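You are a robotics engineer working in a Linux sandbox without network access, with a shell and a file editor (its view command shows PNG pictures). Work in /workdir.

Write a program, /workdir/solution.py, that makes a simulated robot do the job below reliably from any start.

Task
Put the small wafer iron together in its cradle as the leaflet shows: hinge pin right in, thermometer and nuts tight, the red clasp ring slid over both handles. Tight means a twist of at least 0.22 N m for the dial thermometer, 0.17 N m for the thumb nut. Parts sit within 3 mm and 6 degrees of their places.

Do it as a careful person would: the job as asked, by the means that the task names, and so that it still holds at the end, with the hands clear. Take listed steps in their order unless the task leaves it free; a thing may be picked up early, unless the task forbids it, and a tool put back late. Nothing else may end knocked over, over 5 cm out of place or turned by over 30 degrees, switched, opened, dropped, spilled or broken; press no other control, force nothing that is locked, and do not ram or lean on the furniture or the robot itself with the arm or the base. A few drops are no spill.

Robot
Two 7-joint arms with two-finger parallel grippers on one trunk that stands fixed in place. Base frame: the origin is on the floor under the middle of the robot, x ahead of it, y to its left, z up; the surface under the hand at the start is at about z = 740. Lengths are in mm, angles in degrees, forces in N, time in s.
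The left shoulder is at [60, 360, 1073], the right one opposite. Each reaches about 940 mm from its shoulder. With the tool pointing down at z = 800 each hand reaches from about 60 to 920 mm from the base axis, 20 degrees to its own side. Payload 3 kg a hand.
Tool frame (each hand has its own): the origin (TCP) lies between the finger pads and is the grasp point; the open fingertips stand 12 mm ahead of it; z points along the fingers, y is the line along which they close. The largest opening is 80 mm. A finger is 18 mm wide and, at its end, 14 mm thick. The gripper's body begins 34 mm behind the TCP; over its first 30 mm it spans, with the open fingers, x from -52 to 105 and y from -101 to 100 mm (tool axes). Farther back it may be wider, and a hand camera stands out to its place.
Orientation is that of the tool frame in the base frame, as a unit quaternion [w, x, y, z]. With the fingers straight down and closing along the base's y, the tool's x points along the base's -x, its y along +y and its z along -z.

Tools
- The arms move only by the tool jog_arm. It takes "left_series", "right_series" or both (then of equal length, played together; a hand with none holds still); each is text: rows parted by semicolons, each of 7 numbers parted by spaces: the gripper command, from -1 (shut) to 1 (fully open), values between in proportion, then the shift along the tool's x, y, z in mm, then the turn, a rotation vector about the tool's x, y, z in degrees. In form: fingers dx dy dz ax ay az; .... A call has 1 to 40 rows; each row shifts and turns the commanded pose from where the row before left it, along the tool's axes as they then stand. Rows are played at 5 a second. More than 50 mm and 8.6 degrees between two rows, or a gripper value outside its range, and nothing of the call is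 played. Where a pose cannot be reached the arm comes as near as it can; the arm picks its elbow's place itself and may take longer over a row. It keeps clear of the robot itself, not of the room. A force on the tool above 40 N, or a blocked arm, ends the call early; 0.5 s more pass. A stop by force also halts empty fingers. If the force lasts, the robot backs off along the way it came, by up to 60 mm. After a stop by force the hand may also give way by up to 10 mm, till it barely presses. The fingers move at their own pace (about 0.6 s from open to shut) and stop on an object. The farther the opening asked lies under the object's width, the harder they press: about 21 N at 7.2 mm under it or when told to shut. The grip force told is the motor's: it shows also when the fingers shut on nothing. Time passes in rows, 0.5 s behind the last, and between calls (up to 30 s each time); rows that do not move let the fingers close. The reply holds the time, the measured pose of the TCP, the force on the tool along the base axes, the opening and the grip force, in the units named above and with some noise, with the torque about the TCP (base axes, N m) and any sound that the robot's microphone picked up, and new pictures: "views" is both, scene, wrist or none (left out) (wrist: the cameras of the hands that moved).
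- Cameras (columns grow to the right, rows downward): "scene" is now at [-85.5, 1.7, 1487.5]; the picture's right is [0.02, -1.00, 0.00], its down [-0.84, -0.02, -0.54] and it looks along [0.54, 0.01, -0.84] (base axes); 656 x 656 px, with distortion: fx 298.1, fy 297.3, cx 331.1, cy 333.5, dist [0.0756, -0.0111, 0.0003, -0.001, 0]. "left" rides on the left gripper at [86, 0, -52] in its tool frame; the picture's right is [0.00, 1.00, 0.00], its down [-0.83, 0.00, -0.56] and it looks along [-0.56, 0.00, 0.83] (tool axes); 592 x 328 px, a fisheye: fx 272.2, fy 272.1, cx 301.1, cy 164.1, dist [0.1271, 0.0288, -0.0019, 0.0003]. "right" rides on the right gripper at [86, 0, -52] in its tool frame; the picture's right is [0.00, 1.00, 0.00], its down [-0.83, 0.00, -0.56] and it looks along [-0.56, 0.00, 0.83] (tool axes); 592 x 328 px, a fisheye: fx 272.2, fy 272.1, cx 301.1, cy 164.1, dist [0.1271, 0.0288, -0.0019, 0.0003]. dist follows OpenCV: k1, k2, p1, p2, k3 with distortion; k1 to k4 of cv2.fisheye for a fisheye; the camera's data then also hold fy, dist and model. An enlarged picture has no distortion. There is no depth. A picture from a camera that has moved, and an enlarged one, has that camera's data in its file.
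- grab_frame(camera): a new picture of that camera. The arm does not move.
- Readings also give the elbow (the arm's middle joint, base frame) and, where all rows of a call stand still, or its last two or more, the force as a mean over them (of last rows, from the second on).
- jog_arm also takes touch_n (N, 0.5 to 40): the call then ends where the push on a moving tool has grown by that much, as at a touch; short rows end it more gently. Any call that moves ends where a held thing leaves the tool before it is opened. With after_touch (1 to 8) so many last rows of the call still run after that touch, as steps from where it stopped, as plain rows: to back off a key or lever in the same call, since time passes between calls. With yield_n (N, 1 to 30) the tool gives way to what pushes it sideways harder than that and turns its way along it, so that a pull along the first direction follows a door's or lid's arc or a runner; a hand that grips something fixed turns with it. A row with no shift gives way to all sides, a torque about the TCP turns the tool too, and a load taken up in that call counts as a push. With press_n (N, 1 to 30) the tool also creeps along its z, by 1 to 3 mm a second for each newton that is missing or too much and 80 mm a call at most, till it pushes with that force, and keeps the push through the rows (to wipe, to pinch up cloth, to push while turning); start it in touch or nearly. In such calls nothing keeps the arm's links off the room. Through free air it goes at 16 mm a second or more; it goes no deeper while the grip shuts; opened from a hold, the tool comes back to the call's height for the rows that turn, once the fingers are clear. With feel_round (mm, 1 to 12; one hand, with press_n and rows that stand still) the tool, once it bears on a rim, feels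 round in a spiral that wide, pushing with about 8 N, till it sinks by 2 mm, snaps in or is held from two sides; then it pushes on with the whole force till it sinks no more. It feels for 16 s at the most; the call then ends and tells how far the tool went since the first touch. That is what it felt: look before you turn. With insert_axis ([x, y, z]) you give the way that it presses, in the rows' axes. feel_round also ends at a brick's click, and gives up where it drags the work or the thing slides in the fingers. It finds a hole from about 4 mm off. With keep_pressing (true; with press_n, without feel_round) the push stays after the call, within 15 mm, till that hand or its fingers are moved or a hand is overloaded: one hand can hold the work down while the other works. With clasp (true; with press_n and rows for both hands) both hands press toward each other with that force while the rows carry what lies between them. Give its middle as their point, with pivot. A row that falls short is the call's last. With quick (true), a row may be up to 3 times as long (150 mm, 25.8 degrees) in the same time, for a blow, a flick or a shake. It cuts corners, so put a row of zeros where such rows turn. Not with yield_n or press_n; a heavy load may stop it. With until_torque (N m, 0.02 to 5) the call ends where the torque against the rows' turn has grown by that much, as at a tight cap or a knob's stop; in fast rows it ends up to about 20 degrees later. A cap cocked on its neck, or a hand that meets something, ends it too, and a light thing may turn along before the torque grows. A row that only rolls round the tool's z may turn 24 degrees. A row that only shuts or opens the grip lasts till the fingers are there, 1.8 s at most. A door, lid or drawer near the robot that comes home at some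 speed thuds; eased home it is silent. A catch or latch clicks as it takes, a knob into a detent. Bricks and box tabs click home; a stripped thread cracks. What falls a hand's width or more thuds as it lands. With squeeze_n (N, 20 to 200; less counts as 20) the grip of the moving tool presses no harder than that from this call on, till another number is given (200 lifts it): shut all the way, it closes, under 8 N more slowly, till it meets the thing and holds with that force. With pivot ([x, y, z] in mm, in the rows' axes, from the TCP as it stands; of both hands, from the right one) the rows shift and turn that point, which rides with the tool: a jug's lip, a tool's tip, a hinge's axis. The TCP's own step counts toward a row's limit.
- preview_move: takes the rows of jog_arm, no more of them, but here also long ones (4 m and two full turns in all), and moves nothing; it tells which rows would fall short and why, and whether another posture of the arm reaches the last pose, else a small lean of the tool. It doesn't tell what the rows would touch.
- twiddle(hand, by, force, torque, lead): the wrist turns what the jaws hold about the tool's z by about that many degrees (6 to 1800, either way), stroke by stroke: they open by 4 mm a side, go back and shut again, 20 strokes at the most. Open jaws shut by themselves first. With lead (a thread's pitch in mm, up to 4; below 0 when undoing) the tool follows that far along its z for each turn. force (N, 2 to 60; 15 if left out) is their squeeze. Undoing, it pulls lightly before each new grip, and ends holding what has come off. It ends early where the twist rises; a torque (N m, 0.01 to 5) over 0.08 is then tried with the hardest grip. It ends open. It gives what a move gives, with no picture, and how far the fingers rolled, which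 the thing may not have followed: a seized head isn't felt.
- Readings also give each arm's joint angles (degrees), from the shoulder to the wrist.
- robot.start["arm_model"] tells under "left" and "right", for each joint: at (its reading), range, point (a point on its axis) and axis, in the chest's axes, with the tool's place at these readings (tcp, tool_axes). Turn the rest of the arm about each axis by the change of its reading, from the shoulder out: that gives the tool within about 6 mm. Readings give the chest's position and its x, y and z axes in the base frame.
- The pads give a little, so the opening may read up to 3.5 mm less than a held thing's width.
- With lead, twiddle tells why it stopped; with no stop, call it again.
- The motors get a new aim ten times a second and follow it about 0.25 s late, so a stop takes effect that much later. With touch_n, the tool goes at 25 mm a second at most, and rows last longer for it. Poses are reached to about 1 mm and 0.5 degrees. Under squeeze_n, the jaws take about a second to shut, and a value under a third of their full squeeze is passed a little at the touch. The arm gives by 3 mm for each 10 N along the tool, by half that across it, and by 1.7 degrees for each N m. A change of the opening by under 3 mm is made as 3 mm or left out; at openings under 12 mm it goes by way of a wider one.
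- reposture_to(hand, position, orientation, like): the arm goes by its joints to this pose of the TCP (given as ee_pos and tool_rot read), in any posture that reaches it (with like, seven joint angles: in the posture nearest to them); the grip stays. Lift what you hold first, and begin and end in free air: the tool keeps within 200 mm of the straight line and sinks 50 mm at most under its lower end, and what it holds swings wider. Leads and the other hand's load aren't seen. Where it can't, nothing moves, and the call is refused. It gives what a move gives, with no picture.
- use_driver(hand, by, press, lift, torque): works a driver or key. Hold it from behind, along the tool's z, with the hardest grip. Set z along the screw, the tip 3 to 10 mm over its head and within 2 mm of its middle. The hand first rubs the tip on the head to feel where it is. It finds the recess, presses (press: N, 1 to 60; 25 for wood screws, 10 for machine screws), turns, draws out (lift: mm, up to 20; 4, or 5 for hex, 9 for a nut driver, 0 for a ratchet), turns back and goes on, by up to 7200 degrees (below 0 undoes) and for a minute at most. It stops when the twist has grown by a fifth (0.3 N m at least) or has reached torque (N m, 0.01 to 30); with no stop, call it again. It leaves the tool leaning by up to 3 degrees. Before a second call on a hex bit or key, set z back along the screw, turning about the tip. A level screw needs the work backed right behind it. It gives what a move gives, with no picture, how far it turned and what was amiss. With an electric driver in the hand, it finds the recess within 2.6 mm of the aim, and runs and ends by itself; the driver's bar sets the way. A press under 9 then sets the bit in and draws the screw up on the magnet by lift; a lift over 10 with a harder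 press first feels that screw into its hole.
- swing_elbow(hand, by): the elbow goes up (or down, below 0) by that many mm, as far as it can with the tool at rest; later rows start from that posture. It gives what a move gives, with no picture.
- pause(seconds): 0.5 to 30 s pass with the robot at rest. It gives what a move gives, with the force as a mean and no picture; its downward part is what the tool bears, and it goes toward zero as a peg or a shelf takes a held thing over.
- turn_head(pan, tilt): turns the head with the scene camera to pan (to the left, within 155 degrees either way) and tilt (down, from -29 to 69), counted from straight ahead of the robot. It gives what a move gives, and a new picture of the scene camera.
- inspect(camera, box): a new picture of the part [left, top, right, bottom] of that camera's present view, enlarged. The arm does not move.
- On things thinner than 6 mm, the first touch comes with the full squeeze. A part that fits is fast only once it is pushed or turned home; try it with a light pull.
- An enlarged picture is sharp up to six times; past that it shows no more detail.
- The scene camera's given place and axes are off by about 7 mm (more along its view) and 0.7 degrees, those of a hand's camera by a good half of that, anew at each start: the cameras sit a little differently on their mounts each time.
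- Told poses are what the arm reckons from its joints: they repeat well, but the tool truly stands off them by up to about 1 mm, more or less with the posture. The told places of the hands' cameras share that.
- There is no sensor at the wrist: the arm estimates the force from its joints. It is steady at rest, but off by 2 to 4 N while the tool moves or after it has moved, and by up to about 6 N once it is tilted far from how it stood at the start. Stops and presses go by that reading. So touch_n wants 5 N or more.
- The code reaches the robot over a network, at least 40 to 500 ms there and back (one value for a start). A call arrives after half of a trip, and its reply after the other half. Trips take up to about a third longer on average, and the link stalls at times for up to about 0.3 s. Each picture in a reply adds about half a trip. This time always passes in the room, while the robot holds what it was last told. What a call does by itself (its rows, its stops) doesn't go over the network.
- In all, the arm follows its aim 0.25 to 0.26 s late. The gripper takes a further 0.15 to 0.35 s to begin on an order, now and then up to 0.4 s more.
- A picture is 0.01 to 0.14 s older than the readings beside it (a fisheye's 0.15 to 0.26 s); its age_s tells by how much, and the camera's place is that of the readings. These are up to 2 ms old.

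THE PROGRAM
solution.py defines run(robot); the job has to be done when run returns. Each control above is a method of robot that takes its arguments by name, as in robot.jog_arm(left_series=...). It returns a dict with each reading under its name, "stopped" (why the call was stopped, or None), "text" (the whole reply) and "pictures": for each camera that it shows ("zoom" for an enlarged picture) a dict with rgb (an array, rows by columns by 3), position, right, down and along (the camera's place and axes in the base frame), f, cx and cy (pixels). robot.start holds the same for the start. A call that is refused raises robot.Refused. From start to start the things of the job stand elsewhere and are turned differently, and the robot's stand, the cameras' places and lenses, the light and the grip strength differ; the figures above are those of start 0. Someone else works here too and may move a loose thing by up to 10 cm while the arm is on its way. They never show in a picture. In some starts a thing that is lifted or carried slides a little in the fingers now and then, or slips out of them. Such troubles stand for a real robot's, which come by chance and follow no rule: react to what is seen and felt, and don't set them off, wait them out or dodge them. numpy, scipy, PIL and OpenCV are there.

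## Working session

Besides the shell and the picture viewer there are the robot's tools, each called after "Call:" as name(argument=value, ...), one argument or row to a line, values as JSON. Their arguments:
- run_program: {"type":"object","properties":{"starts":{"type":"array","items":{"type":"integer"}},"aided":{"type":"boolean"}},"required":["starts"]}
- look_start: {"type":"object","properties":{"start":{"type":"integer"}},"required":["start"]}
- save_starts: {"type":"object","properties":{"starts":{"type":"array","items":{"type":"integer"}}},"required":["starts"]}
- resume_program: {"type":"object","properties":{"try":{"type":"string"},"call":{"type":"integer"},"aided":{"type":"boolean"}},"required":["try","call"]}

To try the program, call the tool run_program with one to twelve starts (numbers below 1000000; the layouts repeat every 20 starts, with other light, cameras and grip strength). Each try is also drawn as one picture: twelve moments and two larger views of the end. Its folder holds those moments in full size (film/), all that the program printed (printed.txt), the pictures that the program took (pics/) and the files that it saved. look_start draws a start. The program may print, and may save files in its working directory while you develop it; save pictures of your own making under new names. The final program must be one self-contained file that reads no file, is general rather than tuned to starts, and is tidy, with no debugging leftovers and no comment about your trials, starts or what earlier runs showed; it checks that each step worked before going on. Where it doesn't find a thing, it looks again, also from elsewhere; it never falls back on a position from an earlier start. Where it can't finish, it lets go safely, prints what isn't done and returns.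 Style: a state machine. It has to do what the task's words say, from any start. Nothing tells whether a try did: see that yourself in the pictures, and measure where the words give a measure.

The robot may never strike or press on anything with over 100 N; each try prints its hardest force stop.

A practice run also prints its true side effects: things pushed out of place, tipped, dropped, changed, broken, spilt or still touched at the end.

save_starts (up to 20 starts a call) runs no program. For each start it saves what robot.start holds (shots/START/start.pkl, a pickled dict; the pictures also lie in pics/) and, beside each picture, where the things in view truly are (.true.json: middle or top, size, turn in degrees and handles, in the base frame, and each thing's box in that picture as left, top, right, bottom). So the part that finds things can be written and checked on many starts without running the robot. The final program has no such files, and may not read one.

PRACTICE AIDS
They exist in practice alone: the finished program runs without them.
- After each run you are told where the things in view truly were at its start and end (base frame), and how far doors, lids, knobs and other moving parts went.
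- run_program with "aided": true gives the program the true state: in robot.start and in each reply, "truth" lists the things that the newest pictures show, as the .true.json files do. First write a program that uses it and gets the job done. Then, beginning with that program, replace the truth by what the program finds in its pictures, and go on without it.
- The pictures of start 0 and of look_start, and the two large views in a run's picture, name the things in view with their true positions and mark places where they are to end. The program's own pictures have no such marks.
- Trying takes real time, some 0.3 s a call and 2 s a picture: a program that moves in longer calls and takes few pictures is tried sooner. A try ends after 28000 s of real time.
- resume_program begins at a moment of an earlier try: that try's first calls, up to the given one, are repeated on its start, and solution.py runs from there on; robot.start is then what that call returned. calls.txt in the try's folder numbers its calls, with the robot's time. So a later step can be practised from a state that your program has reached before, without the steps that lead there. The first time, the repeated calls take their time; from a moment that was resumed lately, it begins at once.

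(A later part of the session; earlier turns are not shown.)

```bash
cd /workdir; cat src/40_views.py src/50_arm.py
```

```text
# ---------------------------------------------------------------- pictures

def log_tones(rgb, floor):
    """Lightness, warmth and redness of a picture."""
    red, green, blue = cv2.split(np.log(cv2.GaussianBlur(rgb.astype(np.float32), (0, 0), 0.8) + floor))
    return cv2.merge([(red + green + blue) / 3, red - blue, red - green])


def wood_tone(rgb):
    """The tone of the table top, which fills much of the picture."""
    tones = log_tones(rgb, 8)[::4, ::4].reshape(-1, 3)
    tones = tones[tones[:, 1] > 0.75 * np.percentile(tones[:, 1], 90)]
    return np.median(tones[tones[:, 0] > np.percentile(tones[:, 0], 30)], 0)


def disc(radius):
    return cv2.getStructuringElement(cv2.MORPH_ELLIPSE, (2 * round(radius) + 1,) * 2)


class View:
    """An enlarged picture and the pose of the camera that took it."""

    def __init__(self, picture, camera, wood, tool=None, focus=1.0):
        self.rgb = picture['rgb']
        self.f = picture['f'] * focus
        self.centre = np.array([picture['cx'], picture['cy']])
        self.camera, self.tool = camera, tool
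        self.eye = camera[:3, 3]
        self.tones = log_tones(self.rgb, 30) * np.float32([1, 1.5, 1.5])
        light, warmth, redness = cv2.split(log_tones(self.rgb, 8) - wood)
        red = (redness > 0.45) & (redness > 0.7 * warmth)
        self.masks = dict(black=(light < -0.75) & (warmth < -0.17), pale=(light >= -0.75) & (warmth < -0.27),
                          brass=(warmth > 0.38) & ~red, red=red,
                          brown=(light < -0.42) & (abs(warmth) < 0.2) & (redness > 0.03 + 0.3 * warmth))

    def mask(self, colours):
        return np.any([self.masks[colour] for colour in colours.split()], 0)

    def pixels(self, points, to_camera):
        q = apply(to_camera, points)
        return q[..., :2] / np.maximum(q[..., 2:], 1.0) * self.f + self.centre

    def project(self, points):
        return self.pixels(points, inv(self.camera))

    def inside(self, pixels, margin=4):
        return ((pixels > margin) & (pixels < len(self.rgb) - 1 - margin)).all(-1)

    def shows(self, part, T, blocked=None):
        """The share of the part that lies within the picture and not where it is blocked."""
        pixels = self.project(apply(T, part.cloud))
        columns, rows = np.int32(pixels[self.inside(pixels)]).T
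        return (len(rows) - (0 if blocked is None else blocked[rows, columns].sum())) / len(pixels)

    def on_level(self, pixel, z):
        ray = self.camera[:3, :3] @ np.r_[(pixel - self.centre) / self.f, 1]
        return self.eye + ray * (z - self.eye[2]) / ray[2]

    def scale_at(self, point):
        return self.f / max(apply(inv(self.camera), point)[2], 1.0)

    def covered(self, clouds, margin):
        """Where the hulls of the point clouds show, widened by margin pixels."""
        mask = np.zeros(self.rgb.shape[:2], np.uint8)
        for cloud in clouds:
            cloud = cloud[apply(inv(self.camera), cloud)[:, 2] > 20]
            if len(cloud):
                cv2.fillConvexPoly(mask, cv2.convexHull(np.int32(self.project(cloud))), 1)
        return cv2.dilate(mask, disc(margin)) > 0

    def outline(self, shape, to_camera, creases=True):
        """The shape's visible edge points: indices, pixels, outward normals and pixels per mm."""
        index = shape.visible(inv(to_camera)[:3, 3], creases)
        index = index[self.inside(self.pixels(shape.points[index], to_camera))]
        points = shape.points[index]
        pixels = self.pixels(points, to_camera)
        normals = unit(self.pixels(points + 0.1 * shape.tangents[index], to_camera) - pixels)[:, ::-1] * [1, -1]
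        outward = self.pixels(points + 0.1 * shape.faces[index].sum(1), to_camera) - pixels
        normals[(normals * outward).sum(1) < 0] *= -1
        return index, pixels, normals, self.f / apply(to_camera, points)[:, 2]

    @staticmethod
    def profiles(image, pixels, normals, steps):
        """The image along each normal, smoothed across it."""
        total = 0
        for aside in (-2, 0, 2):
            xy = (pixels + aside * normals[:, ::-1] * [1, -1])[:, None] + normals[:, None] * steps[:, None]
            total = total + cv2.remap(image, xy.astype(np.float32), None, cv2.INTER_LINEAR,
                                      borderMode=cv2.BORDER_REPLICATE)
        return total / 3

    def edges_near(self, pixels, normals, reach, colours=None):
        """Offset to the likeliest edge along each normal within reach pixels, and its clarity.
        With colours, an edge is where these colours end."""
        steps = np.arange(-int(reach) - 2, int(reach) + 2.1, 0.5)
        if colours:
            mask = cv2.GaussianBlur(self.mask(colours).astype(np.float32), (0, 0), 1.2)
            profile = self.profiles(mask, pixels, normals, steps)
            slope = np.maximum(profile[:, :-4] - profile[:, 4:], 0) / 4
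        else:
            profile = self.profiles(self.tones, pixels, normals, steps)
            slope = norm(profile[:, 4:] - profile[:, :-4], axis=2)
        before, here, after = slope[:, :-2], slope[:, 1:-1], slope[:, 2:]
        steps = steps[3:-3]
        merit = (here >= before) * (here > after) * np.sqrt(here) * np.exp(-1.4 * (steps / reach) ** 2)
        best = np.arange(len(pixels)), merit.argmax(1)
        a, b, c = before[best], here[best], after[best]
        offset = steps[best[1]] + 0.25 * np.clip((a - c) / np.minimum(a - 2 * b + c, -1e-9), -2, 2)
        return offset, np.clip((b - 0.025) / 0.08, 0, 1) * (merit[best] > 0)


def adjust(part, views, to_camera, spread, reach, screens=0):
    """Finds the parameters, each expected within its spread of zero, with which
    to_camera(parameters, view) lays the part on the views: first on the borders of its colours,
    from reach mm away, then on all edges. screens are shapes in the part's frame that hide some of it.
    Gives the parameters with the share of the outline that fits."""
    spread = np.maximum(spread, 1e-4)
    x = np.zeros(len(spread))
    toppled = part is DIAL and (views[0].camera @ to_camera(x, views[0]))[2, 2] < 0.8   # its body shows pale then
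    while reach > 0.45:
        shape = screens + (part.edges if reach < 2 or toppled else part.painted)
        gaps, weights, slopes, blur = [], [], [], []
        for view in views:
            index, pixels, normals, scale = view.outline(shape, to_camera(x, view), creases=reach < 2)
            if len(index) == 0:
                continue
            offset, clarity = view.edges_near(pixels, normals, max(3, reach * np.median(scale)),
                                              part.colours if reach >= 2 else None)
            moved = [view.pixels(shape.points[index], to_camera(x + step, view)) - pixels
                     for step in 0.01 * np.eye(len(x))]
            slopes.append(np.einsum('knj,nj->nk', moved, normals) * 100 / scale[:, None])
            gaps.append(offset / scale)
            weights.append(clarity)
            blur.append(np.maximum(0.3, 1 / scale))
        if not gaps:
            return x, 0.0
        gaps, weights, slopes, blur = map(np.concatenate, (gaps, weights, slopes, blur))
        step = np.zeros(len(x))
        for _ in range(6):
            miss = gaps - slopes @ step
            trust = weights / (1 + (miss / np.maximum(0.3 * reach, 0.5 * blur)) ** 2) / (2 * blur) ** 2
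            step = np.linalg.solve(slopes.T @ (slopes * trust[:, None]) + np.diag(spread ** -2),
                                   slopes.T @ (trust * gaps) - x / spread ** 2)
        x += step
        reach *= 0.75
    return x, float(np.mean(weights / (1 + ((gaps - slopes @ step) / blur) ** 4)))


def refine(part, views, guess, spread, reach=5.0, screens=None):
    """The pose near guess that fits the views, and how well it does. screens are in the base frame.
    The arm's readings err a little, so the views may be shifted a little against each other."""
    def to_camera(x, view):
        slack = np.r_[0, 0, 0, x[6:]].reshape(-1, 3)
        return inv(view.camera) @ shifted(nudged(guess, x[:6]), slack[views.index(view)] - slack.mean(0))

    x, match = adjust(part, views, to_camera, np.r_[spread, [0.3] * 3 * len(views[1:])], reach,
                      screens.unseen().at(inv(guess)) if screens else 0)
    return nudged(guess, x[:6]), match


def examine(part, views, guess, screens):
    """Like refine, for a loose part. A small one may also lie on another side, or lean on something."""
    spread = [8, 8, 5, 12, 12, 12] if part.radius < 40 else [8, 8, 3, 3, 3, 8]
    fits = [refine(part, views, guess, spread, reach, screens) for reach in (8, 4, 1.9)]
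    if part.small:
        middle = part.middle(max(fits, key=lambda fit: fit[1])[0])
        ways = [way for rest in part.rests for way in ways_to_lie(part, rest)[::2]]
        ways += [pose(turn=tilt * heading(a)) @ guess for tilt in (25, 50) for a in range(0, 360, 45)]
        fits += [refine(part, views, shifted(way, middle - part.middle(way)), spread, 4, screens) for way in ways]
    fits.sort(key=lambda fit: -fit[1])
    return max(fits[:1] + [refine(part, views, T, spread, 1.9, screens) for T, _ in fits[:3]], key=lambda fit: fit[1])


def fit_camera(views, iron):
    """The hand camera's mount and focal scale, and the iron's pose, from views of the lower half."""
    def to_camera(x, view):
        slack = x[13:].reshape(-1, 3)[views.index(view)]
        camera = shifted(view.tool, slack) @ MOUNT @ pose(x[6:9], x[9:12])
        return np.diag([1 + x[12] / 100] * 2 + [1, 1]) @ inv(camera) @ nudged(iron, x[:6])

    spread = [20, 20, 0.7, 0.1, 0.1, 4] + [4, 4, 7] + [0.4] * 3 + [0.7] + [0.3] * 3 * len(views)
    x, match = adjust(LOWER, views, to_camera, spread, 25)
    return MOUNT @ pose(x[6:9], x[9:12]), 1 + x[12] / 100, nudged(iron, x[:6]), match


def likeness(part, view, unknown, poses, play):
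    """Shifts each pose over its level, by about play mm at most, till the part's colours overlap the view's
    best; pixels that are unknown do not count. Gives the best overlap and its pose."""
    middle = np.mean([part.middle(T) for T in poses], 0)
    half = 24 if part.radius < 100 else 56
    zoom = half / (1.2 * part.radius * view.scale_at(middle))
    warp = np.column_stack([zoom * np.eye(2), 1.8 * half - zoom * view.project(middle)])

    def patch(mask):
        return cv2.warpAffine(np.float32(mask), warp, (int(3.6 * half),) * 2)

    def overlap(image, stencil):
        return cv2.matchTemplate(image, np.float32(stencil), cv2.TM_CCORR)

    colours = part.colours.split()
    known, seen = patch(~unknown), [patch(view.masks[colour] & ~unknown) for colour in colours]
    clutter = patch(view.mask('black pale ' + part.colours) & ~unknown)
    best = 0.0, poses[0]
    for T in poses:
        paint = np.zeros((2 * half, 2 * half), np.uint8)
        for shape, colour in part.pieces:
            corners = (view.project(apply(T, shape.points)) - view.project(part.middle(T))) * zoom + half
            cv2.fillConvexPoly(paint, cv2.convexHull(np.int32(corners * 8)), 1 + colours.index(colour), shift=3)
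        around = (cv2.dilate(paint, disc(4)) > 0) & (cv2.dilate(paint, disc(1)) == 0)
        hits = sum(overlap(image, paint == k + 1) for k, image in enumerate(seen))
        filled = hits / np.maximum(overlap(known, paint > 0), 0.5 * np.count_nonzero(paint))
        spilt = overlap(clutter, around) / np.maximum(overlap(known, around), 1)
        start = zoom * view.project(part.middle(T)) + warp[:, 2] - half
        allowed = cv2.circle(np.zeros(filled.shape, np.uint8), np.int32(start.round()).tolist(),
                             round(play * half / 1.2 / part.radius), 1, -1)
        _, score, _, corner = cv2.minMaxLoc(filled * (1 - spilt) * allowed)
        if score > best[0]:
            pixel = (np.add(corner, half) - warp[:, 2]) / zoom
            best = score, shifted(T, view.on_level(pixel, part.middle(T)[2]) - part.middle(T))
    return best


def ways_to_lie(part, rest):
    """Orientations that cover how the part may lie on a level top with one of its rests."""
    span = 1 if part.round and abs(rest[2, 2]) > 0.99 else 360 if len(part.twins) in (1, 24) else 180
    return [pose(turn=(0, 0, yaw)) @ rest for yaw in range(0, span, 15 if part.radius < 70 else 4)]


def spot(part, view, unknown, level_at):
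    """The places in the view where the part seems to lie, best first, each with its likeness."""
    scale = view.scale_at(view.on_level(view.centre, TABLE))
    shape, colour = max(part.pieces, key=lambda piece: np.prod(np.ptp(piece[0].points, axis=0) + 2))
    sides = np.sort(np.ptp(shape.points, axis=0))
    mask = np.uint8(view.masks[colour] & ~unknown)
    if part.radius < 40:
        mask = cv2.morphologyEx(mask, cv2.MORPH_TOPHAT, np.ones((round(2.6 * part.radius * scale) | 1,) * 2))
    mask = cv2.morphologyEx(mask, cv2.MORPH_OPEN, disc(max(1, 0.8 * scale)))
    _, _, stats, centroids = cv2.connectedComponentsWithStats(mask)
    found = []
    for area, centroid in zip(stats[1:, 4], centroids[1:]):
        point = view.on_level(centroid, TABLE + 10)
        if 0.15 < area / view.scale_at(point) ** 2 / (sides[1] * sides[2]) < 3 and 150 < point[0] < 1100:
            level = level_at(point)
            seed = (shape.points.min(0) + shape.points.max(0)) / 2
            for rest in part.rests:
                poses = [part.lying(T, np.r_[0, 0, level]) for T in ways_to_lie(part, rest)]
                poses = [shifted(T, view.on_level(centroid, apply(T, seed)[2]) - apply(T, seed)) for T in poses]
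                found.append(likeness(part, view, unknown, poses, 25))
    return sorted(found, key=lambda entry: -entry[0])


def track(part, view, centred, last, screens):
    """Like refine, for a half of the iron, which is mostly hidden. It may have slid and swung within its
    play round the pose centred, but is most likely where it was last."""
    shape = screens.unseen() + part.edges.at(last)
    index, _, normals, scale = view.outline(shape, inv(view.camera))
    if len(index) < 20:
        return last, 0.0
    points, across = apply(inv(last), shape.points[index]), np.array([-0.6, 0.6]) * np.median(scale)

    def contrast(x, y, swing):
        T = centred @ pose(HINGE + (x, y, 0), (0, 0, np.degrees(swing / 300))) @ pose(-HINGE)
        moved = apply(T, points)
        sides = view.profiles(view.tones, view.project(moved), normals, across)
        likely = 1 - norm(moved - shape.points[index], axis=1).mean() / 150
        return np.minimum(norm(sides[:, 0] - sides[:, 1], axis=1), 0.25).mean() * likely, T

    most = 8 if part.name == LOWER.name else 16
    shifts = itertools.product(range(-3, 4), range(-4, 5), range(-most, most + 1))
    best = max(itertools.starmap(contrast, shifts), key=lambda entry: entry[0])[1]
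    return refine(part, [view], best, [1, 1, 0.5, 0.1, 0.1, 0.3], 1.5, screens)


# ---------------------------------------------------------------- arms and cameras

class Trouble(Exception):
    """The step in hand did not work out; the state machine decides what follows."""


class Blocked(Trouble):
    """An arm did not get to the pose that it was sent to."""

    def __init__(self, arm, goal, why):
        super().__init__(f'the {arm.side} arm did not get through: {why}')
        arm.mishaps.append(goal)
        arm.was_blocked = True


MOUNT = frame((86.4, 0, -52.1), (0, 1, 0), (-0.5622, 0, 0.827))
FLANGE = (0, 0, -207)


def camera_pose(picture):
    return frame(picture['position'], picture['right'], picture['along'])


def enlarge(robot, name, lens, camera, point, span):
    """An enlarged picture about span mm wide around point."""
    x, y, depth = apply(inv(camera), point)
    ends = np.array([[x - span / 2, y], [x + span / 2, y]]) / max(depth, 20)
    radius = norm(ends, axis=1, keepdims=True) + 1e-9
    bent = np.arctan(radius) if lens.get('model') == 'fisheye' else radius
    k1, k2 = lens.get('dist', (0, 0))[:2]
    ends *= bent * (1 + k1 * bent ** 2 + k2 * bent ** 4) / radius
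    (left, v0), (right, v1) = ends * lens['f'] + [lens['cx'], lens['cy']]
    rows, columns = lens['rgb'].shape[:2]
    left = int(np.clip(left, 0, columns - 40))
    right = int(np.clip(right, left + 40, columns))
    middle = int(np.clip((v0 + v1) / 2, 8, rows - 8))
    return robot.inspect(camera=name, box=[left, middle - 8, right, middle + 8])['pictures']['zoom']


class Head:
    """The scene camera, turned to the table."""

    def __init__(self, robot):
        self.robot = robot
        self.lens = robot.turn_head(pan=0, tilt=48)['pictures']['scene']
        self.correction, self.wood = np.eye(4), None

    def look(self, point, span):
        picture = enlarge(self.robot, 'scene', self.lens, camera_pose(self.lens), point, span)
        if self.wood is None:
            self.wood = wood_tone(picture['rgb'])
        return View(picture, self.correction @ camera_pose(picture), self.wood)

    def align(self, seen, iron):
        """Learns how the camera sits from the lower half, which seemed to be at seen and is at iron."""
        self.wood = None
        view = self.look(apply(seen, (80, 0, 0)), 560)
        guess = shifted(view.camera, (iron - seen)[:3, 3])
        twist, _ = adjust(LOWER, [view], lambda x, _: inv(nudged(guess, x)) @ iron, [9, 9, 9, 0.7, 0.7, 0.7], 14)
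        self.correction = nudged(guess, twist) @ inv(view.camera)


class Arm:
    """One arm with its gripper and camera. It keeps track of the commanded pose, from which rows count."""

    def __init__(self, robot, side):
        self.robot, self.side = robot, side
        self.sign = 1 if side == 'left' else -1
        self.shoulder = np.array([60.0, 360.0 * self.sign, 1073.0])
        self.lens = robot.start['pictures'][side]
        self.mount, self.focus, self.wood = MOUNT, 1.0, None
        self.home = hand_pose((300, 700 * self.sign, 1050))
        self.mishaps = []   # tool poses at which something has gone wrong
        self.was_blocked = False
        self.gripped = 0.0  # the width of what the fingers have shut on
        self.read(robot.start)
        self.aim, self.opening, self.easy = self.tcp, self.width, self.joints

    def read(self, reply):
        w, x, y, z = reply[self.side + '_tool_rot']
        self.tcp = pose(reply[self.side + '_ee_pos'], Rotation.from_quat([x, y, z, w]).as_rotvec(degrees=True))
        self.width, self.joints = reply[self.side + '_width'], list(reply[self.side + '_joint angles'])
        return reply

    def twist_at(self, T):
        """The yaw of T counted from the middle of the wrist's range, and that middle."""
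        middle = bearing(T[:3, 3] - self.shoulder) - 45 * self.sign
        return wrap(yaw_of(T) - middle), middle

    def stretch(self, T):
        """How far the wrist has to be from the shoulder for the tool to stand at T."""
        flange = apply(T, FLANGE) - self.shoulder
        along = flange @ T[:3, 2]
        return np.hypot(norm(flange - along * T[:3, 2]) - 88, along)

    def room(self, T):
        """How far the wrist is from the other arm's shoulder with the tool at T."""
        return norm(apply(T, FLANGE) - self.shoulder * (1, -1, 1))

    def reaches(self, T):
        return 195 < self.stretch(T) < 700 and abs(self.twist_at(T)[0]) < 148 and self.room(T) > 250

    def mishaps_near(self, T):
        return sum(max(0, 1 - norm(rotation_of(inv(other) @ T)) / 40) for other in self.mishaps
                   if norm((other - T)[:3, 3]) < 25)

    def unease(self, T):
        """What speaks against standing at T: a wrist near its end, a stretched arm, the other arm, mishaps."""
        return (abs(self.twist_at(T)[0]) / 100 + max(0, self.stretch(T) - 660) / 20
                + max(0, 330 - self.room(T)) / 25 + 2.5 * self.mishaps_near(T))

    def is_cramped(self):
        """The first and third joint can run toward their ends, against each other, when the upper arm is upright."""
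        return self.was_blocked or max(abs(self.joints[0]), abs(self.joints[2])) > 115

    def unwind(self):
        """Takes an easy posture again, with the tool at home."""
        x, y, z, w = Rotation.from_matrix(self.home[:3, :3]).as_quat().tolist()
        self.robot.reposture_to(hand=self.side, position=self.home[:3, 3].tolist(), orientation=[w, x, y, z],
                                like=self.easy)
        self.was_blocked = False
        self.rest()

    def way(self, start, goal, step, turn):
        """Poses from start to goal that keep the wrist within its range."""
        yaws = [sum(self.twist_at(T)) for T in (start, goal)]
        swings = [swing_of(T) for T in (start, goal)]
        shift = goal[:3, 3] - start[:3, 3]
        degrees = np.hypot(yaws[1] - yaws[0], norm(swings[1] - swings[0])) * 1.1
        count = int(np.ceil(max(norm(shift) / step, degrees / turn, 1)))
        return [hand_pose(start[:3, 3] + s * shift, yaws[0] + s * (yaws[1] - yaws[0]))
                @ pose(turn=swings[0] + s * (swings[1] - swings[0]))
                for s in np.arange(1, count + 1) / count]

    def way_through(self, goals, step, turn):
        return [T for start, goal in zip([self.aim, *goals], goals) for T in self.way(start, goal, step, turn)]

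    def series(self, poses):
        """The rows that lead through the poses, as the argument of a call."""
        steps = [inv(a) @ b for a, b in zip([self.aim] + poses, poses)]
        rows = [' '.join(f'{v:.4f}' for v in (self.opening / 40 - 1, *S[:3, 3], *rotation_of(S))) for S in steps]
        return {self.side + '_series': '; '.join(rows)}

    def can_follow(self, *goals):
        reply = self.robot.preview_move(**self.series(self.way_through(goals, 120, 24)[:40]))
        return 'every row is in reach' in reply['text']

    def play(self, poses, **options):
        """Runs through the poses. Gives why that was stopped, or None."""
        for first in range(0, len(poses), 40):
            part = poses[first:first + 40]
            reply = self.read(self.robot.jog_arm(**self.series(part), **options))
            stopped = reply['stopped'] or ('out of reach' if 'out of reach' in reply['text'] else None)
            self.aim = self.tcp if stopped or 'press_n' in options else part[-1]
            if stopped:
                return stopped
        return None

    def move(self, *goals, step=40.0, turn=8.0):
        """Moves through free air by way of the goals and settles at the last."""
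        poses = self.way_through(goals, step, turn)
        stopped = self.play(poses + poses[-1:])
        if not stopped and 2.5 < norm((self.tcp - self.aim)[:3, 3]) < 20:
            self.rest()
            stopped = self.play(self.way(self.aim, goals[-1], step, turn) + poses[-1:])
        self.aim = placed(self.aim, self.tcp[:3, 3])
        if self.width < 0.75 * self.gripped - 1 or stopped and 'left the tool' in stopped:
            self.gripped = 0.0
            raise Trouble('the part has slipped out of its hold')
        if stopped or norm((self.tcp - goals[-1])[:3, 3]) > 8:
            raise Blocked(self, goals[-1], stopped or 'it fell short')

    def feel(self, goal, force, step=1.5):
        """Creeps toward goal until a touch. Gives how many mm were left to go."""
        along = unit(goal[:3, 3] - self.aim[:3, 3])
        stopped = self.play(self.way(self.aim, goal, step, 2.0), touch_n=force)
        left = (goal[:3, 3] - self.tcp[:3, 3]) @ along
        if stopped and 'line' in stopped:
            self.aim = shifted(goal, -left * along)
        elif not stopped and left > 1.2:
            self.play([shifted(goal, -left * along)])
        return left

    def settle(self, goal, along):
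        """Works off what friction leaves of the way to goal, across a direction."""
        for _ in range(5):
            miss = self.tcp[:3, 3] - goal[:3, 3]
            if norm(np.cross(miss, along)) < 0.35:
                break
            self.aim = shifted(goal, 0.7 * (miss - (miss @ along) * along))
            self.play([shifted(goal, -2 * along), goal, goal])
        self.aim = goal

    def rest(self):
        """Waits a moment and goes on from where the tool then is."""
        self.read(self.robot.pause(seconds=0.5))
        self.aim = self.tcp

    def set_opening(self, width):
        self.opening = float(np.clip(width, 0, 80))
        self.play([self.aim])
        self.gripped = 0.0 if width else self.width

    def screw(self, turns, torque):
        """Screws down what is between the fingers. Gives the turns rolled and why that ended early, or None."""
        reply = self.read(self.robot.twiddle(hand=self.side, by=min(round(360 * turns), 1800), lead=1.0, torque=torque))
        self.aim, self.opening, self.gripped = self.tcp, self.width, 0.0
        return abs(reply['fingers rolled']) / 360, reply['stopped']

    def look(self, point, span):
        picture = enlarge(self.robot, self.side, self.lens, self.tcp @ self.mount, point, span)
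        tool = placed(camera_pose(picture) @ inv(MOUNT), self.tcp[:3, 3])
        if self.wood is None:
            self.wood = wood_tone(picture['rgb'])
        return View(picture, tool @ self.mount, self.wood, tool, self.focus)


def viewpoint(point, distance, yaw=0.0, slant=30.0, lean=0.0):
    """The tool pose from which the hand camera sees point at a distance, slant degrees off the tool's axis."""
    sight = MOUNT[:3, 3] + distance * np.array([-np.sin(np.radians(slant)), 0, np.cos(np.radians(slant))])
    return hand_pose(point, yaw, lean) @ pose(-sight)
```

```bash
cd /workdir; cat src/60_plans.py; cat dev/log.py dev/h4.py dev/resume.sh dev/lg.sh dev/around.sh
```

```text
# ---------------------------------------------------------------- holds, steps and room for the hand

FINGERTIP = 12.6
APPROACH = pose((0, 0, -45))
Plan = collections.namedtuple('Plan', 'price arm hold take opening put')


def hand_boxes(width, opening):
    """Boxes (lowest and highest corner) that the gripper fills while it closes from opening to width."""
    half = [((-9.5, width / 2, -8), (9.5, opening / 2 + 14.5, FINGERTIP - 1)),
            ((-11, width / 2, -40), (11, opening / 2 + 24, -8))]
    mirrored = [((x0, -y1, z0), (x1, -y0, z1)) for (x0, y0, z0), (x1, y1, z1) in half]
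    return np.array(half + mirrored + [((-35, -104, -110), (35, 104, -32)), ((-55, -60, -110), (108, 60, -42)),
                                       ((-65, -65, -300), (65, 65, -100))], float)


def near(cloud, point, distance=370):
    return cloud[norm(cloud - point, axis=1) < distance]


def clearance(tool, boxes, cloud):
    """How far the boxes, riding on the tool, are from the table top and the points of the cloud, up to 25 mm."""
    gap = min(25, tool[2, 3] + (boxes * tool[2, :3]).min(1).sum(1).min() - TABLE)
    points = tool[:3, :3].T @ (cloud - tool[:3, 3]).T
    for axis, (low, high) in enumerate(zip(boxes.min((0, 1)) - gap, boxes.max((0, 1)) + gap)):
        points = points[:, (points[axis] > low) & (points[axis] < high)]
    outside = np.maximum(np.maximum(boxes[:, 0, :, None] - points, points - boxes[:, 1, :, None]), 0)
    return min(gap, np.sqrt((outside ** 2).sum(1).min(initial=np.inf)))


class Hold:
    """A way to take a part by two sides that lie width apart, with the tool's pose in the part's frame."""

    def __init__(self, price, width, tool):
        self.price, self.width, self.tool = price, width, tool


def holds(width, pad, depths, leans, turns=((0, 180, 0),), shifts=((0, 0, 0),)):
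    """Holds in which the pads meet the part at pad, and the fingertips go on past it by a depth."""
    ways = [Hold(abs(lean) / 15 + (depths[0] - depth) / 1.5 + norm(shift) / 10, width,
                 pose(np.add(pad, shift), turn) @ pose(turn=(0, lean, 0)) @ pose((0, 0, depth - FINGERTIP)))
            for depth, lean, turn, shift in itertools.product(depths, leans, turns, shifts)]
    return sorted(ways, key=lambda hold: hold.price)


SLANT = 180 / np.sqrt(2)
LEANS = (0, -15, 15, -30, 30, 45)
ALL_LEANS = LEANS + (-45, 60, -60, 75, 90)
HOLDS = {
    LOWER: holds(16, (252, 0, 7), [3], (-15, -30), [(180, 0, 0)]),
    PLATE: holds(22, (0, 0, 23), [9], [0], [(SLANT, SLANT, 0), (-SLANT, SLANT, 0)]),
    PIN: holds(15.5, (0, 0, 5.5), [5.5, 3.5, 1.5], (0, -15, 15, 30, 45), [(SLANT, 0, -SLANT)]),
    COVER: holds(32, (0, 0, 15.5), [5.5, 3], (0, -15, 15)) + holds(32, (0, 0, 17.5), [4.5], (-30, 30, 45)),
    DIAL: holds(43, (0, 0, 18), [7, 4], ALL_LEANS) + holds(30.4, (0, 0, 4), [1.5], (0, -30, 30), [(0, 0, 0)]),
    SPACER: holds(16.8, (0, 0, 5), [3.3, 1.5, 0, -1.5, -3], ALL_LEANS)
    + holds(10, (0, 0, 5), [3, 0], [0], [(90, 0, 0)])
    + holds(16.8, (0, 0, 5), [3.3, 0], [0], shifts=[(5, 0, 0), (-5, 0, 0)]),
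    GRIP: holds(30, (0, 0, 7), [5, 3, 1], LEANS, shifts=[(x, 0, 0) for x in (0, -18, 18, -36, 36)]),
    NUT: holds(22.5, (0, 0, 6), [3.5, 1.5, 0, -1.5], ALL_LEANS) + holds(12, (0, 0, 6), [4, 0], [0], [(90, 0, 0)]),
    RING: holds(23.6, (0, 0, 0), [5, 2.5, 0.5], ALL_LEANS, [(0, -90, 0)],
                [(x, 0, z) for x in (0, 4) for z in (0, -4, 4)])
    + holds(13.3, (0, 0, 0), [4, 0], ALL_LEANS, [(90, 0, 0)])
    + holds(26.6, (0, 0, 0), [4, 1], ALL_LEANS, [np.full(3, -120 / np.sqrt(3))]),
}


class Step:
    """One step of the leaflet. The part comes along entry, from run_up mm away, to its seat, which is given in
    the frame of its base. With a torque it is screwed on over the last mm, the thread, of 1 mm pitch."""

    def __init__(self, part, base, seat, run_up, entry=(0, 0, -1), push=7.0, thread=0.0, torque=None):
        self.part, self.base, self.seat = part, base, seat
        self.run_up, self.entry, self.push = run_up, np.array(entry, float), push
        self.thread, self.torque = thread, torque
        self.slides = entry[2] == 0     # nothing but friction keeps it in its seat
        self.tight = not torque         # as far as the hand can feel, it needs no more pushing or screwing
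        self.turns = 0.0                # how far it has been screwed
        self.done = False
        self.shaken = False             # it is done, but may have slid since


def leaflet_steps():
    return [Step(PLATE, LOWER, pose((0, 0, 10.7)), 28, push=10),
            Step(PIN, LOWER, frame(HINGE - (0, 41, 0), UP, (0, 1, 0)), 60, entry=(0, 1, 0), push=14),
            Step(COVER, PLATE, pose((0, 0, 12.5)), 42),
            Step(DIAL, PLATE, pose((0, 0, 34.9)), 20, thread=4.0, torque=0.22),
            *[Step(SPACER, PLATE, pose((x, 0, 12.3)), 47) for x in STUDS],
            Step(GRIP, PLATE, pose((np.mean(STUDS), 0, 22.3)), 37),
            *[Step(NUT, PLATE, pose((x, 0, 36.3)), 23, thread=6.6, torque=0.17) for x in STUDS],
            Step(RING, PLATE, frame((242.3, 0, 2.2), UP, (1, 0, 0)), 40, entry=(-1, 0, 0), push=15)]


class Site:
    """A pose at which a part is to be taken or let go of, among the points of a cloud that the hand keeps clear
    of. The hand comes and goes along its own axis, and with the part also from the shift come_from."""

    def __init__(self, part, T, cloud, come_from=(0, 0, 0)):
        self.part, self.pose, self.come_from = part, T, come_from
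        self.cloud = near(cloud, part.middle(T))
        self.stance = functools.cache(self.stance)

    def stance(self, arm, hold, spare):
        """The price and tool pose of the best way to have that hold with spare mm of opening, or None."""
        boxes = hand_boxes(hold.width, hold.width + spare)
        options = [(arm.unease(tool), tool) for tool in self.pose @ np.array(self.part.twins) @ hold.tool
                   if tool[2, 2] < -0.45 and all(map(arm.reaches, (tool, raised(tool, 50), tool @ APPROACH)))]
        best = None
        for price, tool in sorted(options, key=lambda option: option[0]):
            if best and best[0] <= price:
                break
            gap = clearance(tool, boxes, self.cloud)
            if gap > 1.8:
                price += max(0, 2.8 - gap) * 2 + max(0, 8 - clearance(raised(tool, 5), boxes, self.cloud)) / 2
                ways = [tool @ APPROACH, tool @ pose(APPROACH[:3, 3] / 2), shifted(tool, self.come_from)]
                if (best is None or price < best[0]) and all(clearance(way, boxes, self.cloud) > 1.8 for way in ways):
                    best = price, tool
        return best

    def price(self, arms):
        """The price of the best way to take the part here; infinite if there is none."""
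        best = np.inf
        for hold, arm in itertools.product(HOLDS[self.part], arms):
            if hold.price < best - 0.5 and (found := self.stance(arm, hold, 7)):
                best = min(best, hold.price + found[0])
        return best


def plan_move(arm, start, goal):
    """The best plan to take the part at one site and let go of it at another; None if there is none."""
    best = None
    for hold in HOLDS[start.part]:
        if (best is None or hold.price < best.price) and start.stance(arm, hold, 7):
            put = goal.stance(arm, hold, 6)
            for spare, extra in ((14, 0), (7, 1.5)) if put else ():
                take = start.stance(arm, hold, spare)
                if take and (best is None or hold.price + extra + take[0] + put[0] < best.price):
                    best = Plan(hold.price + extra + take[0] + put[0], arm, hold, take[1], hold.width + spare, put[1])
    return best


def way_out(load, cloud):
    """The level shift that brings the points of a load out from under whatever overhangs them."""
    tree = KDTree(cloud[cloud[:, 2] > load[:, 2].min() + 2])

    def gap(start, end):
        return min(tree.query(load + shift, distance_upper_bound=9)[0].min() for shift in np.linspace(start, end, 25))

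    least = min(5, gap(0 * UP, 0 * UP) - 0.7)
    shifts = [distance * heading(a) for distance in (10, 20, 35, 50, 75) for a in range(0, 360, 30)]
    return next((shift for shift in [0 * UP] + shifts
                 if gap(shift, shift + 75 * UP) > least and gap(0 * UP, shift) > least), 0 * UP)


def routes(arm, goal, boxes, cloud):
    """Different ways to goal, each as its corners: up, across with room to spare, and down."""
    levels = (0, 785, 800, 830, 860, 890, 930, 1000, 1060)
    stretches = [arm.stretch(arm.aim), arm.stretch(goal)]
    least, most = min(190, *stretches) - 3, max(702, *stretches) + 3
    given = set()
    for margin, pull, level, turn_early in itertools.product((12, 4), (0, -70, 70, -140, 140), levels, (False, True)):
        kind = pull, level > 900, turn_early
        if kind in given:
            continue
        first, last = (raised(T, max(0, level - T[2, 3])) for T in (arm.aim, goal))
        corners = [first]
        if pull:
            corners.append(shifted(first, (pull, 0, 0)))
        if turn_early:
            corners.append(placed(last, corners[-1][:3, 3]))
        if pull:
            corners.append(shifted(last, (pull, 0, 0)))
        corners.append(last)
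        poses = [first] + [T for a, b in zip(corners, corners[1:]) for T in arm.way(a, b, 20, 5)]
        if (all(least < arm.stretch(T) < most for T in poses)
                and all(clearance(T, boxes, cloud) > margin for T in poses)):
            given.add(kind)
            yield corners + [goal]
import pickle, time, traceback, os
np.set_printoptions(precision=2,suppress=True,linewidth=200)
LOGF=open('log.txt','a'); NV=[0]; JOB=[None]; KEEP={}; MS=[]; LASTV=[None]
def log(*a):
    print(*a,file=LOGF); LOGF.flush()
def pp(T): return f'{T[:3,3].round(1)} r{rotation_of(T).round(1)}'
_View=View.__init__
def _vi(self,picture,camera,wood,tool=None,focus=1.0):
    _View(self,picture,camera,wood,tool,focus); NV[0]+=1; self.n=NV[0]; LASTV[0]=self
    with open('views.pkl','ab') as f: pickle.dump(dict(n=self.n,png=cv2.imencode('.jpg',self.rgb[...,::-1],[1,97,cv2.IMWRITE_JPEG_SAMPLING_FACTOR,cv2.IMWRITE_JPEG_SAMPLING_FACTOR_444])[1],f=picture['f'],cx=picture['cx'],cy=picture['cy'],camera=camera,wood=wood,tool=tool,focus=focus),f)
View.__init__=_vi
_adjust=adjust; QUIET=[0]
def adjust(part,views,to_camera,spread,reach,screens=0):
    x,m=_adjust(part,views,to_camera,spread,reach,screens); MS.append(m)
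    if not QUIET[0]:
        log('    fit',part.name,[v.n for v in views],np.round(x[:13],2),round(m,2))
        with open('fits.pkl','ab') as f:
            for v in views: pickle.dump((v.n,part.name,m,v.outline(screens+part.edges,to_camera(x,v))[1].astype(np.float32),v.camera@to_camera(x,v)),f)
    return x,m
_tr=track
def track(part,view,guess,last,screens):
    QUIET[0]=1; t=time.process_time(); T,m=_tr(part,view,guess,last,screens); QUIET[0]=0; views=[view]
    log('    track',part.name,[v.n for v in views],(T-guess)[:3,3],rotation_of(T@inv(guess)),round(m,2),f'{time.process_time()-t:.1f}s')
    with open('fits.pkl','ab') as f:
        for v in views: pickle.dump((v.n,'T'+part.name,m,v.outline(screens.unseen()+part.edges.at(T),inv(v.camera))[1].astype(np.float32),T),f)
    return T,m
_ts=Bench.take_stock
def _take(self,view,hand=()):
    QUIET[0]=1; t=time.process_time(); _ts(self,view,hand); QUIET[0]=0
    log('    stock',view.n,f'{time.process_time()-t:.1f}s',' '.join(f'{t.part.name}({t.part.middle(t.pose)[0]:.0f},{t.part.middle(t.pose)[1]:.0f} {t.trust:.2f})' for t in self.things))
Bench.take_stock=_take
_pm=Job.best_plan
def _bp(self,*a,**k):
    t=time.process_time(); p=_pm(self,*a,**k)
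    f=lambda T:f'{T[:3,3].round(0)} yaw {yaw_of(T):.0f} sw {swing_of(T)[:2].round(0)}'
    if p or time.process_time()-t>0.3: log('    plan',self.step.part.name,f'{time.process_time()-t:.1f}s',p and f'{p.arm.side} {p.price:.1f} open {p.opening} take {f(p.take)} put {f(p.put)}')
    return p
Job.best_plan=_bp
_rf=refine; BATCH=[None]
def refine(part,views,guess,spread,reach=5.0,screens=None):
    if BATCH[0] is None or QUIET[0]: return _rf(part,views,guess,spread,reach,screens)
    if part not in PARTS.values(): return _rf(part,views,guess,spread,reach,screens)
    QUIET[0]=1; T,m=_rf(part,views,guess,spread,reach,screens); QUIET[0]=0
    BATCH[0].append((m,T,part,views,screens)); return T,m
def batched(f):
    def g(self,*a):
        BATCH[0]=[]
        try: return f(self,*a)
        finally:
            B,BATCH[0]=BATCH[0],None
            if B:
                m,T,part,views,screens=max(B,key=lambda b:b[0])
                extra=np.round(self.way_to_go(T),1) if f.__name__=='locate' else ''
                log('    best',part.name,[v.n for v in views],part.middle(T).round(1),'z',T[:3,2].round(2),round(m,2),'of',np.round(sorted(b[0] for b in B)[::-1][1:4],2),extra)
                with open('fits.pkl','ab') as o:
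                    for v in views: pickle.dump((v.n,part.name,m,v.outline(screens.unseen()+part.edges.at(T),inv(v.camera))[1].astype(np.float32),T),o)
    g.__name__=f.__name__; return g
_g=Job.gauge
def gauge(self):
    h=self.held; QUIET[0]=1
    try: r=_g(self)
    finally: QUIET[0]=0
    P=self.step.part; log('    gauge',P.name,[NV[0]],(P.middle(self.held)-P.middle(h)).round(1),rotation_of(self.held@inv(h)).round(1),round(max(MS[-30:]),2))
    v=LASTV[0]
    with open('fits.pkl','ab') as o: pickle.dump((v.n,P.name,max(MS[-30:]),v.outline(sum(fingers(v.tool,self.arm.width)).unseen()+P.edges.at(v.tool@self.held),inv(v.camera))[1].astype(np.float32),v.tool@self.held),o)
    return r
Job.gauge=gauge
Job.measure=batched(Job.measure); Job.locate=batched(Job.locate)
class Spy:
    def __init__(s,r): s.r=r; s.start=r.start; s.Refused=r.Refused; s.n=0
    def __getattr__(s,name):
        def call(**k):
            s.n+=1; r=getattr(s.r,name)(**k)
            s.last=r
            if name in('twiddle','reposture_to'):
                log(f'  #{s.n} t={r["clock"]:.0f}',name,k,'|',extra(r))
            return r
        return call
VERBOSE=True
def extra(r): return ' | '.join(l for l in r['text'].split('\n') if not l.startswith(('clock','left_','right_','chest','head','left joints','right joints')))[:600]
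_play=Arm.play
def _pl(self,poses,**o):
    st=_play(self,poses,**o); r=self.robot.last; g=poses[-1]
    if o or st or VERBOSE:
        log(f'  #{self.robot.n} t={r["clock"]:.0f} {self.side[0]} n{len(poses)}',*([o] if o else []),self.tcp[:3,3],'err',self.tcp[:3,3]-g[:3,3],rotation_of(self.tcp@inv(g)).round(1),'F',np.array(r[self.side+'_wrist_force']),'J',np.round(self.joints).astype(int),'w',self.width,r[self.side+'_finger_force'],extra(r))
    return st
Arm.play=_pl
MAXTROUBLE=5
def drive(job,state,until=None):
    while state:
        log(f'== {state.__name__} {job.step.part.name if job.step else ""} (call {job.robot.n})')
        if until and until(job,state): return state
        t=time.process_time()
        try: state=state()
        except Exception as e:
            log('!! trouble',e if isinstance(e,(Trouble,job.robot.Refused)) else traceback.format_exc()); isinstance(e,Trouble) or print('EXC',repr(e)); print(f'[{job.robot.n}]',end=' '); state=job.after(state,e)
        snap(job,state)
        if max(job.setbacks.values(),default=0)>MAXTROUBLE: print('dev stop',job.robot.n); return None
PARTS={p.name:p for p in (LOWER,PLATE,PIN,COVER,DIAL,SPACER,GRIP,NUT,RING,BOARD,LEAFLET)}
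import io, base64, zlib
def snap(job,state):
    os.makedirs('snap',exist_ok=True)
    if state is None: return
    class P(pickle.Pickler):
        def persistent_id(s,o):
            if isinstance(o,Part): return ('part',o.name)
            if isinstance(o,Spy): return ('robot',)
            if getattr(o,'__self__',None) is job: return ('state',o.__name__)
            if isinstance(o,np.ndarray) and o.dtype==np.uint8 and o.ndim==3: return ('img',o.shape)
            if isinstance(o,type) and o.__name__ in globals() and globals()[o.__name__] is o: return ('cls',o.__name__)
        def reducer_override(s,o):
            if isinstance(o,tuple) and hasattr(o,'_fields'): return (type(o),tuple(o))
            return NotImplemented
    b=io.BytesIO()
    try: P(b).dump((job.__dict__,state.__name__,NV[0],job.robot.n))
    except Exception as e: log('snap failed',repr(e)); return
    os.path.exists(f'snap/{job.robot.n}.pkl') or open(f'snap/{job.robot.n}.pkl','wb').write(b.getvalue())
def unsnap(text,robot):
    class U(pickle.Unpickler):
        def persistent_load(s,k):
            return PARTS[k[1]] if k[0]=='part' else getattr(job,k[1]) if k[0]=='state' else robot if k[0]=='robot' else np.zeros(k[1],np.uint8) if k[0]=='img' else globals()[k[1]]
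    job=Job.__new__(Job)
    d,name,NV[0],robot.n=U(io.BytesIO(zlib.decompress(base64.b64decode(text)))).load()
    job.__dict__.update(d)
    return job,getattr(job,name)
RESUME=None; HOOK=None; POST=False
def post(job):
    b=job.bench; job.step=b.steps[-1]; p=RING.middle(b.seat(job.step)); job.use(job.arms[1]); log('== post')
    for lean in (-35,-25,-15):
        tool=viewpoint(p,140,bearing(b.bases[PLATE][:3,1]),42,lean)
        if job.arm.reaches(tool) and clearance(tool,hand_boxes(0,80),b.cloud())>10:
            job.travel(tool); v=job.arm.look(p,60); job.locate(v); break
    job.use(None)
def run(robot):
    if RESUME: job,state=unsnap(RESUME,Spy(robot))
    else: job=Job(Spy(robot)); state=job.find_iron
    try:
        if HOOK: state=HOOK(job,state)
        drive(job,state)
        if POST and job.bench and all(st.done for st in job.bench.steps): post(job)
    except Exception: log(traceback.format_exc()); print(traceback.format_exc()[-600:])
# practice only: lets go of parts in mid-carry to exercise the recovery
MAXTROUBLE=6
DROPPED=set(); CUR={}
_play2=Arm.play
def _drop_play(self,poses,**o):
    job,state=CUR.get('job'),CUR.get('state')
    if job and job.held is not None and not o and state in('grasp','carry') and job.step not in DROPPED and len(poses)>=5 and self.opening==0:
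        rng=CUR['rng']
        if state=='grasp':
            if rng.random()>0.15: return _play2(self,poses,**o)
            k=len(poses)-1
        else: k=int(min(len(poses)-1,rng.integers(2,12)))
        DROPPED.add(job.step)
        if job.step.part is PLATE and rng.random()<0.4: return _play2(self,poses,**o)
        P=(poses+poses[-1:]*4)[:k+4]
        rows=self.series(P)[self.side+'_series'].split('; ')
        for i in range(max(0,k-1),len(rows)): rows[i]=f'{(self.width+4)/40-1:.4f} '+rows[i].split(' ',1)[1]
        self.read(self.robot.jog_arm(**{self.side+'_series':'; '.join(rows)})); self.aim=self.tcp
        _play2(self,[self.aim]); 
        log('DROP',job.step.part.name,P[k][:3,3].round()); print('DROP',job.step.part.name,P[k][:3,3].round())
        return 'the held thing left the tool'
    return _play2(self,poses,**o)
Arm.play=_drop_play
_drive=drive
def drive(job,state,until=None):
    CUR.update(job=job,rng=np.random.default_rng(int(abs(job.arms[0].tcp[:3,3].sum())*10)))
    def watch(job,state): CUR['state']=state.__name__; return False
    return _drive(job,state,watch)
#!/bin/bash
# usage: resume.sh TRY CALL [extra dev files]
cd /workdir; t=$1; c=$2; shift; shift
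python3 -c "
import zlib,base64
open('dev/_resume.py','w').write('RESUME=%r\n'%base64.b64encode(zlib.compress(open('runs/$t/snap/$c.pkl','rb').read())).decode())"
dev/build.sh log.py _resume.py "$@"
#!/bin/bash
# compact log
grep -v -E "^  #[0-9]+ t=[0-9]+ [lr] n[0-9]+ \[.*[0-9] $" /workdir/runs/$1/log.txt | sed -E 's/ +/ /g; s/\[ /[/g; s/ \]/]/g; s/ \((left|right) hand\)//; s/the force on the tool changed by as much as was asked.*/TOUCH/; s/; the commanded pose is now the measured one//; s/ T \[[^]]*\]//' | cut -c1-${2:-230}
#!/bin/bash
# around.sh TRY fromcall tocall [width]
/workdir/dev/lg.sh $1 ${4:-170} | awk -v a=$2 -v b=$3 '/^== /{match($0,/call [0-9]+/); c=substr($0,RSTART+5,RLENGTH-5)+0} c>=a && c<=b' | grep -v -E "^ (stock|fit (lower|upper))" | sed -E 's/\{.touch_n.: ([0-9.]+)\}/T\1/; s/ \(call ([0-9]+)\)/ @\1/; s/stopped in row [0-9]+: //'
```

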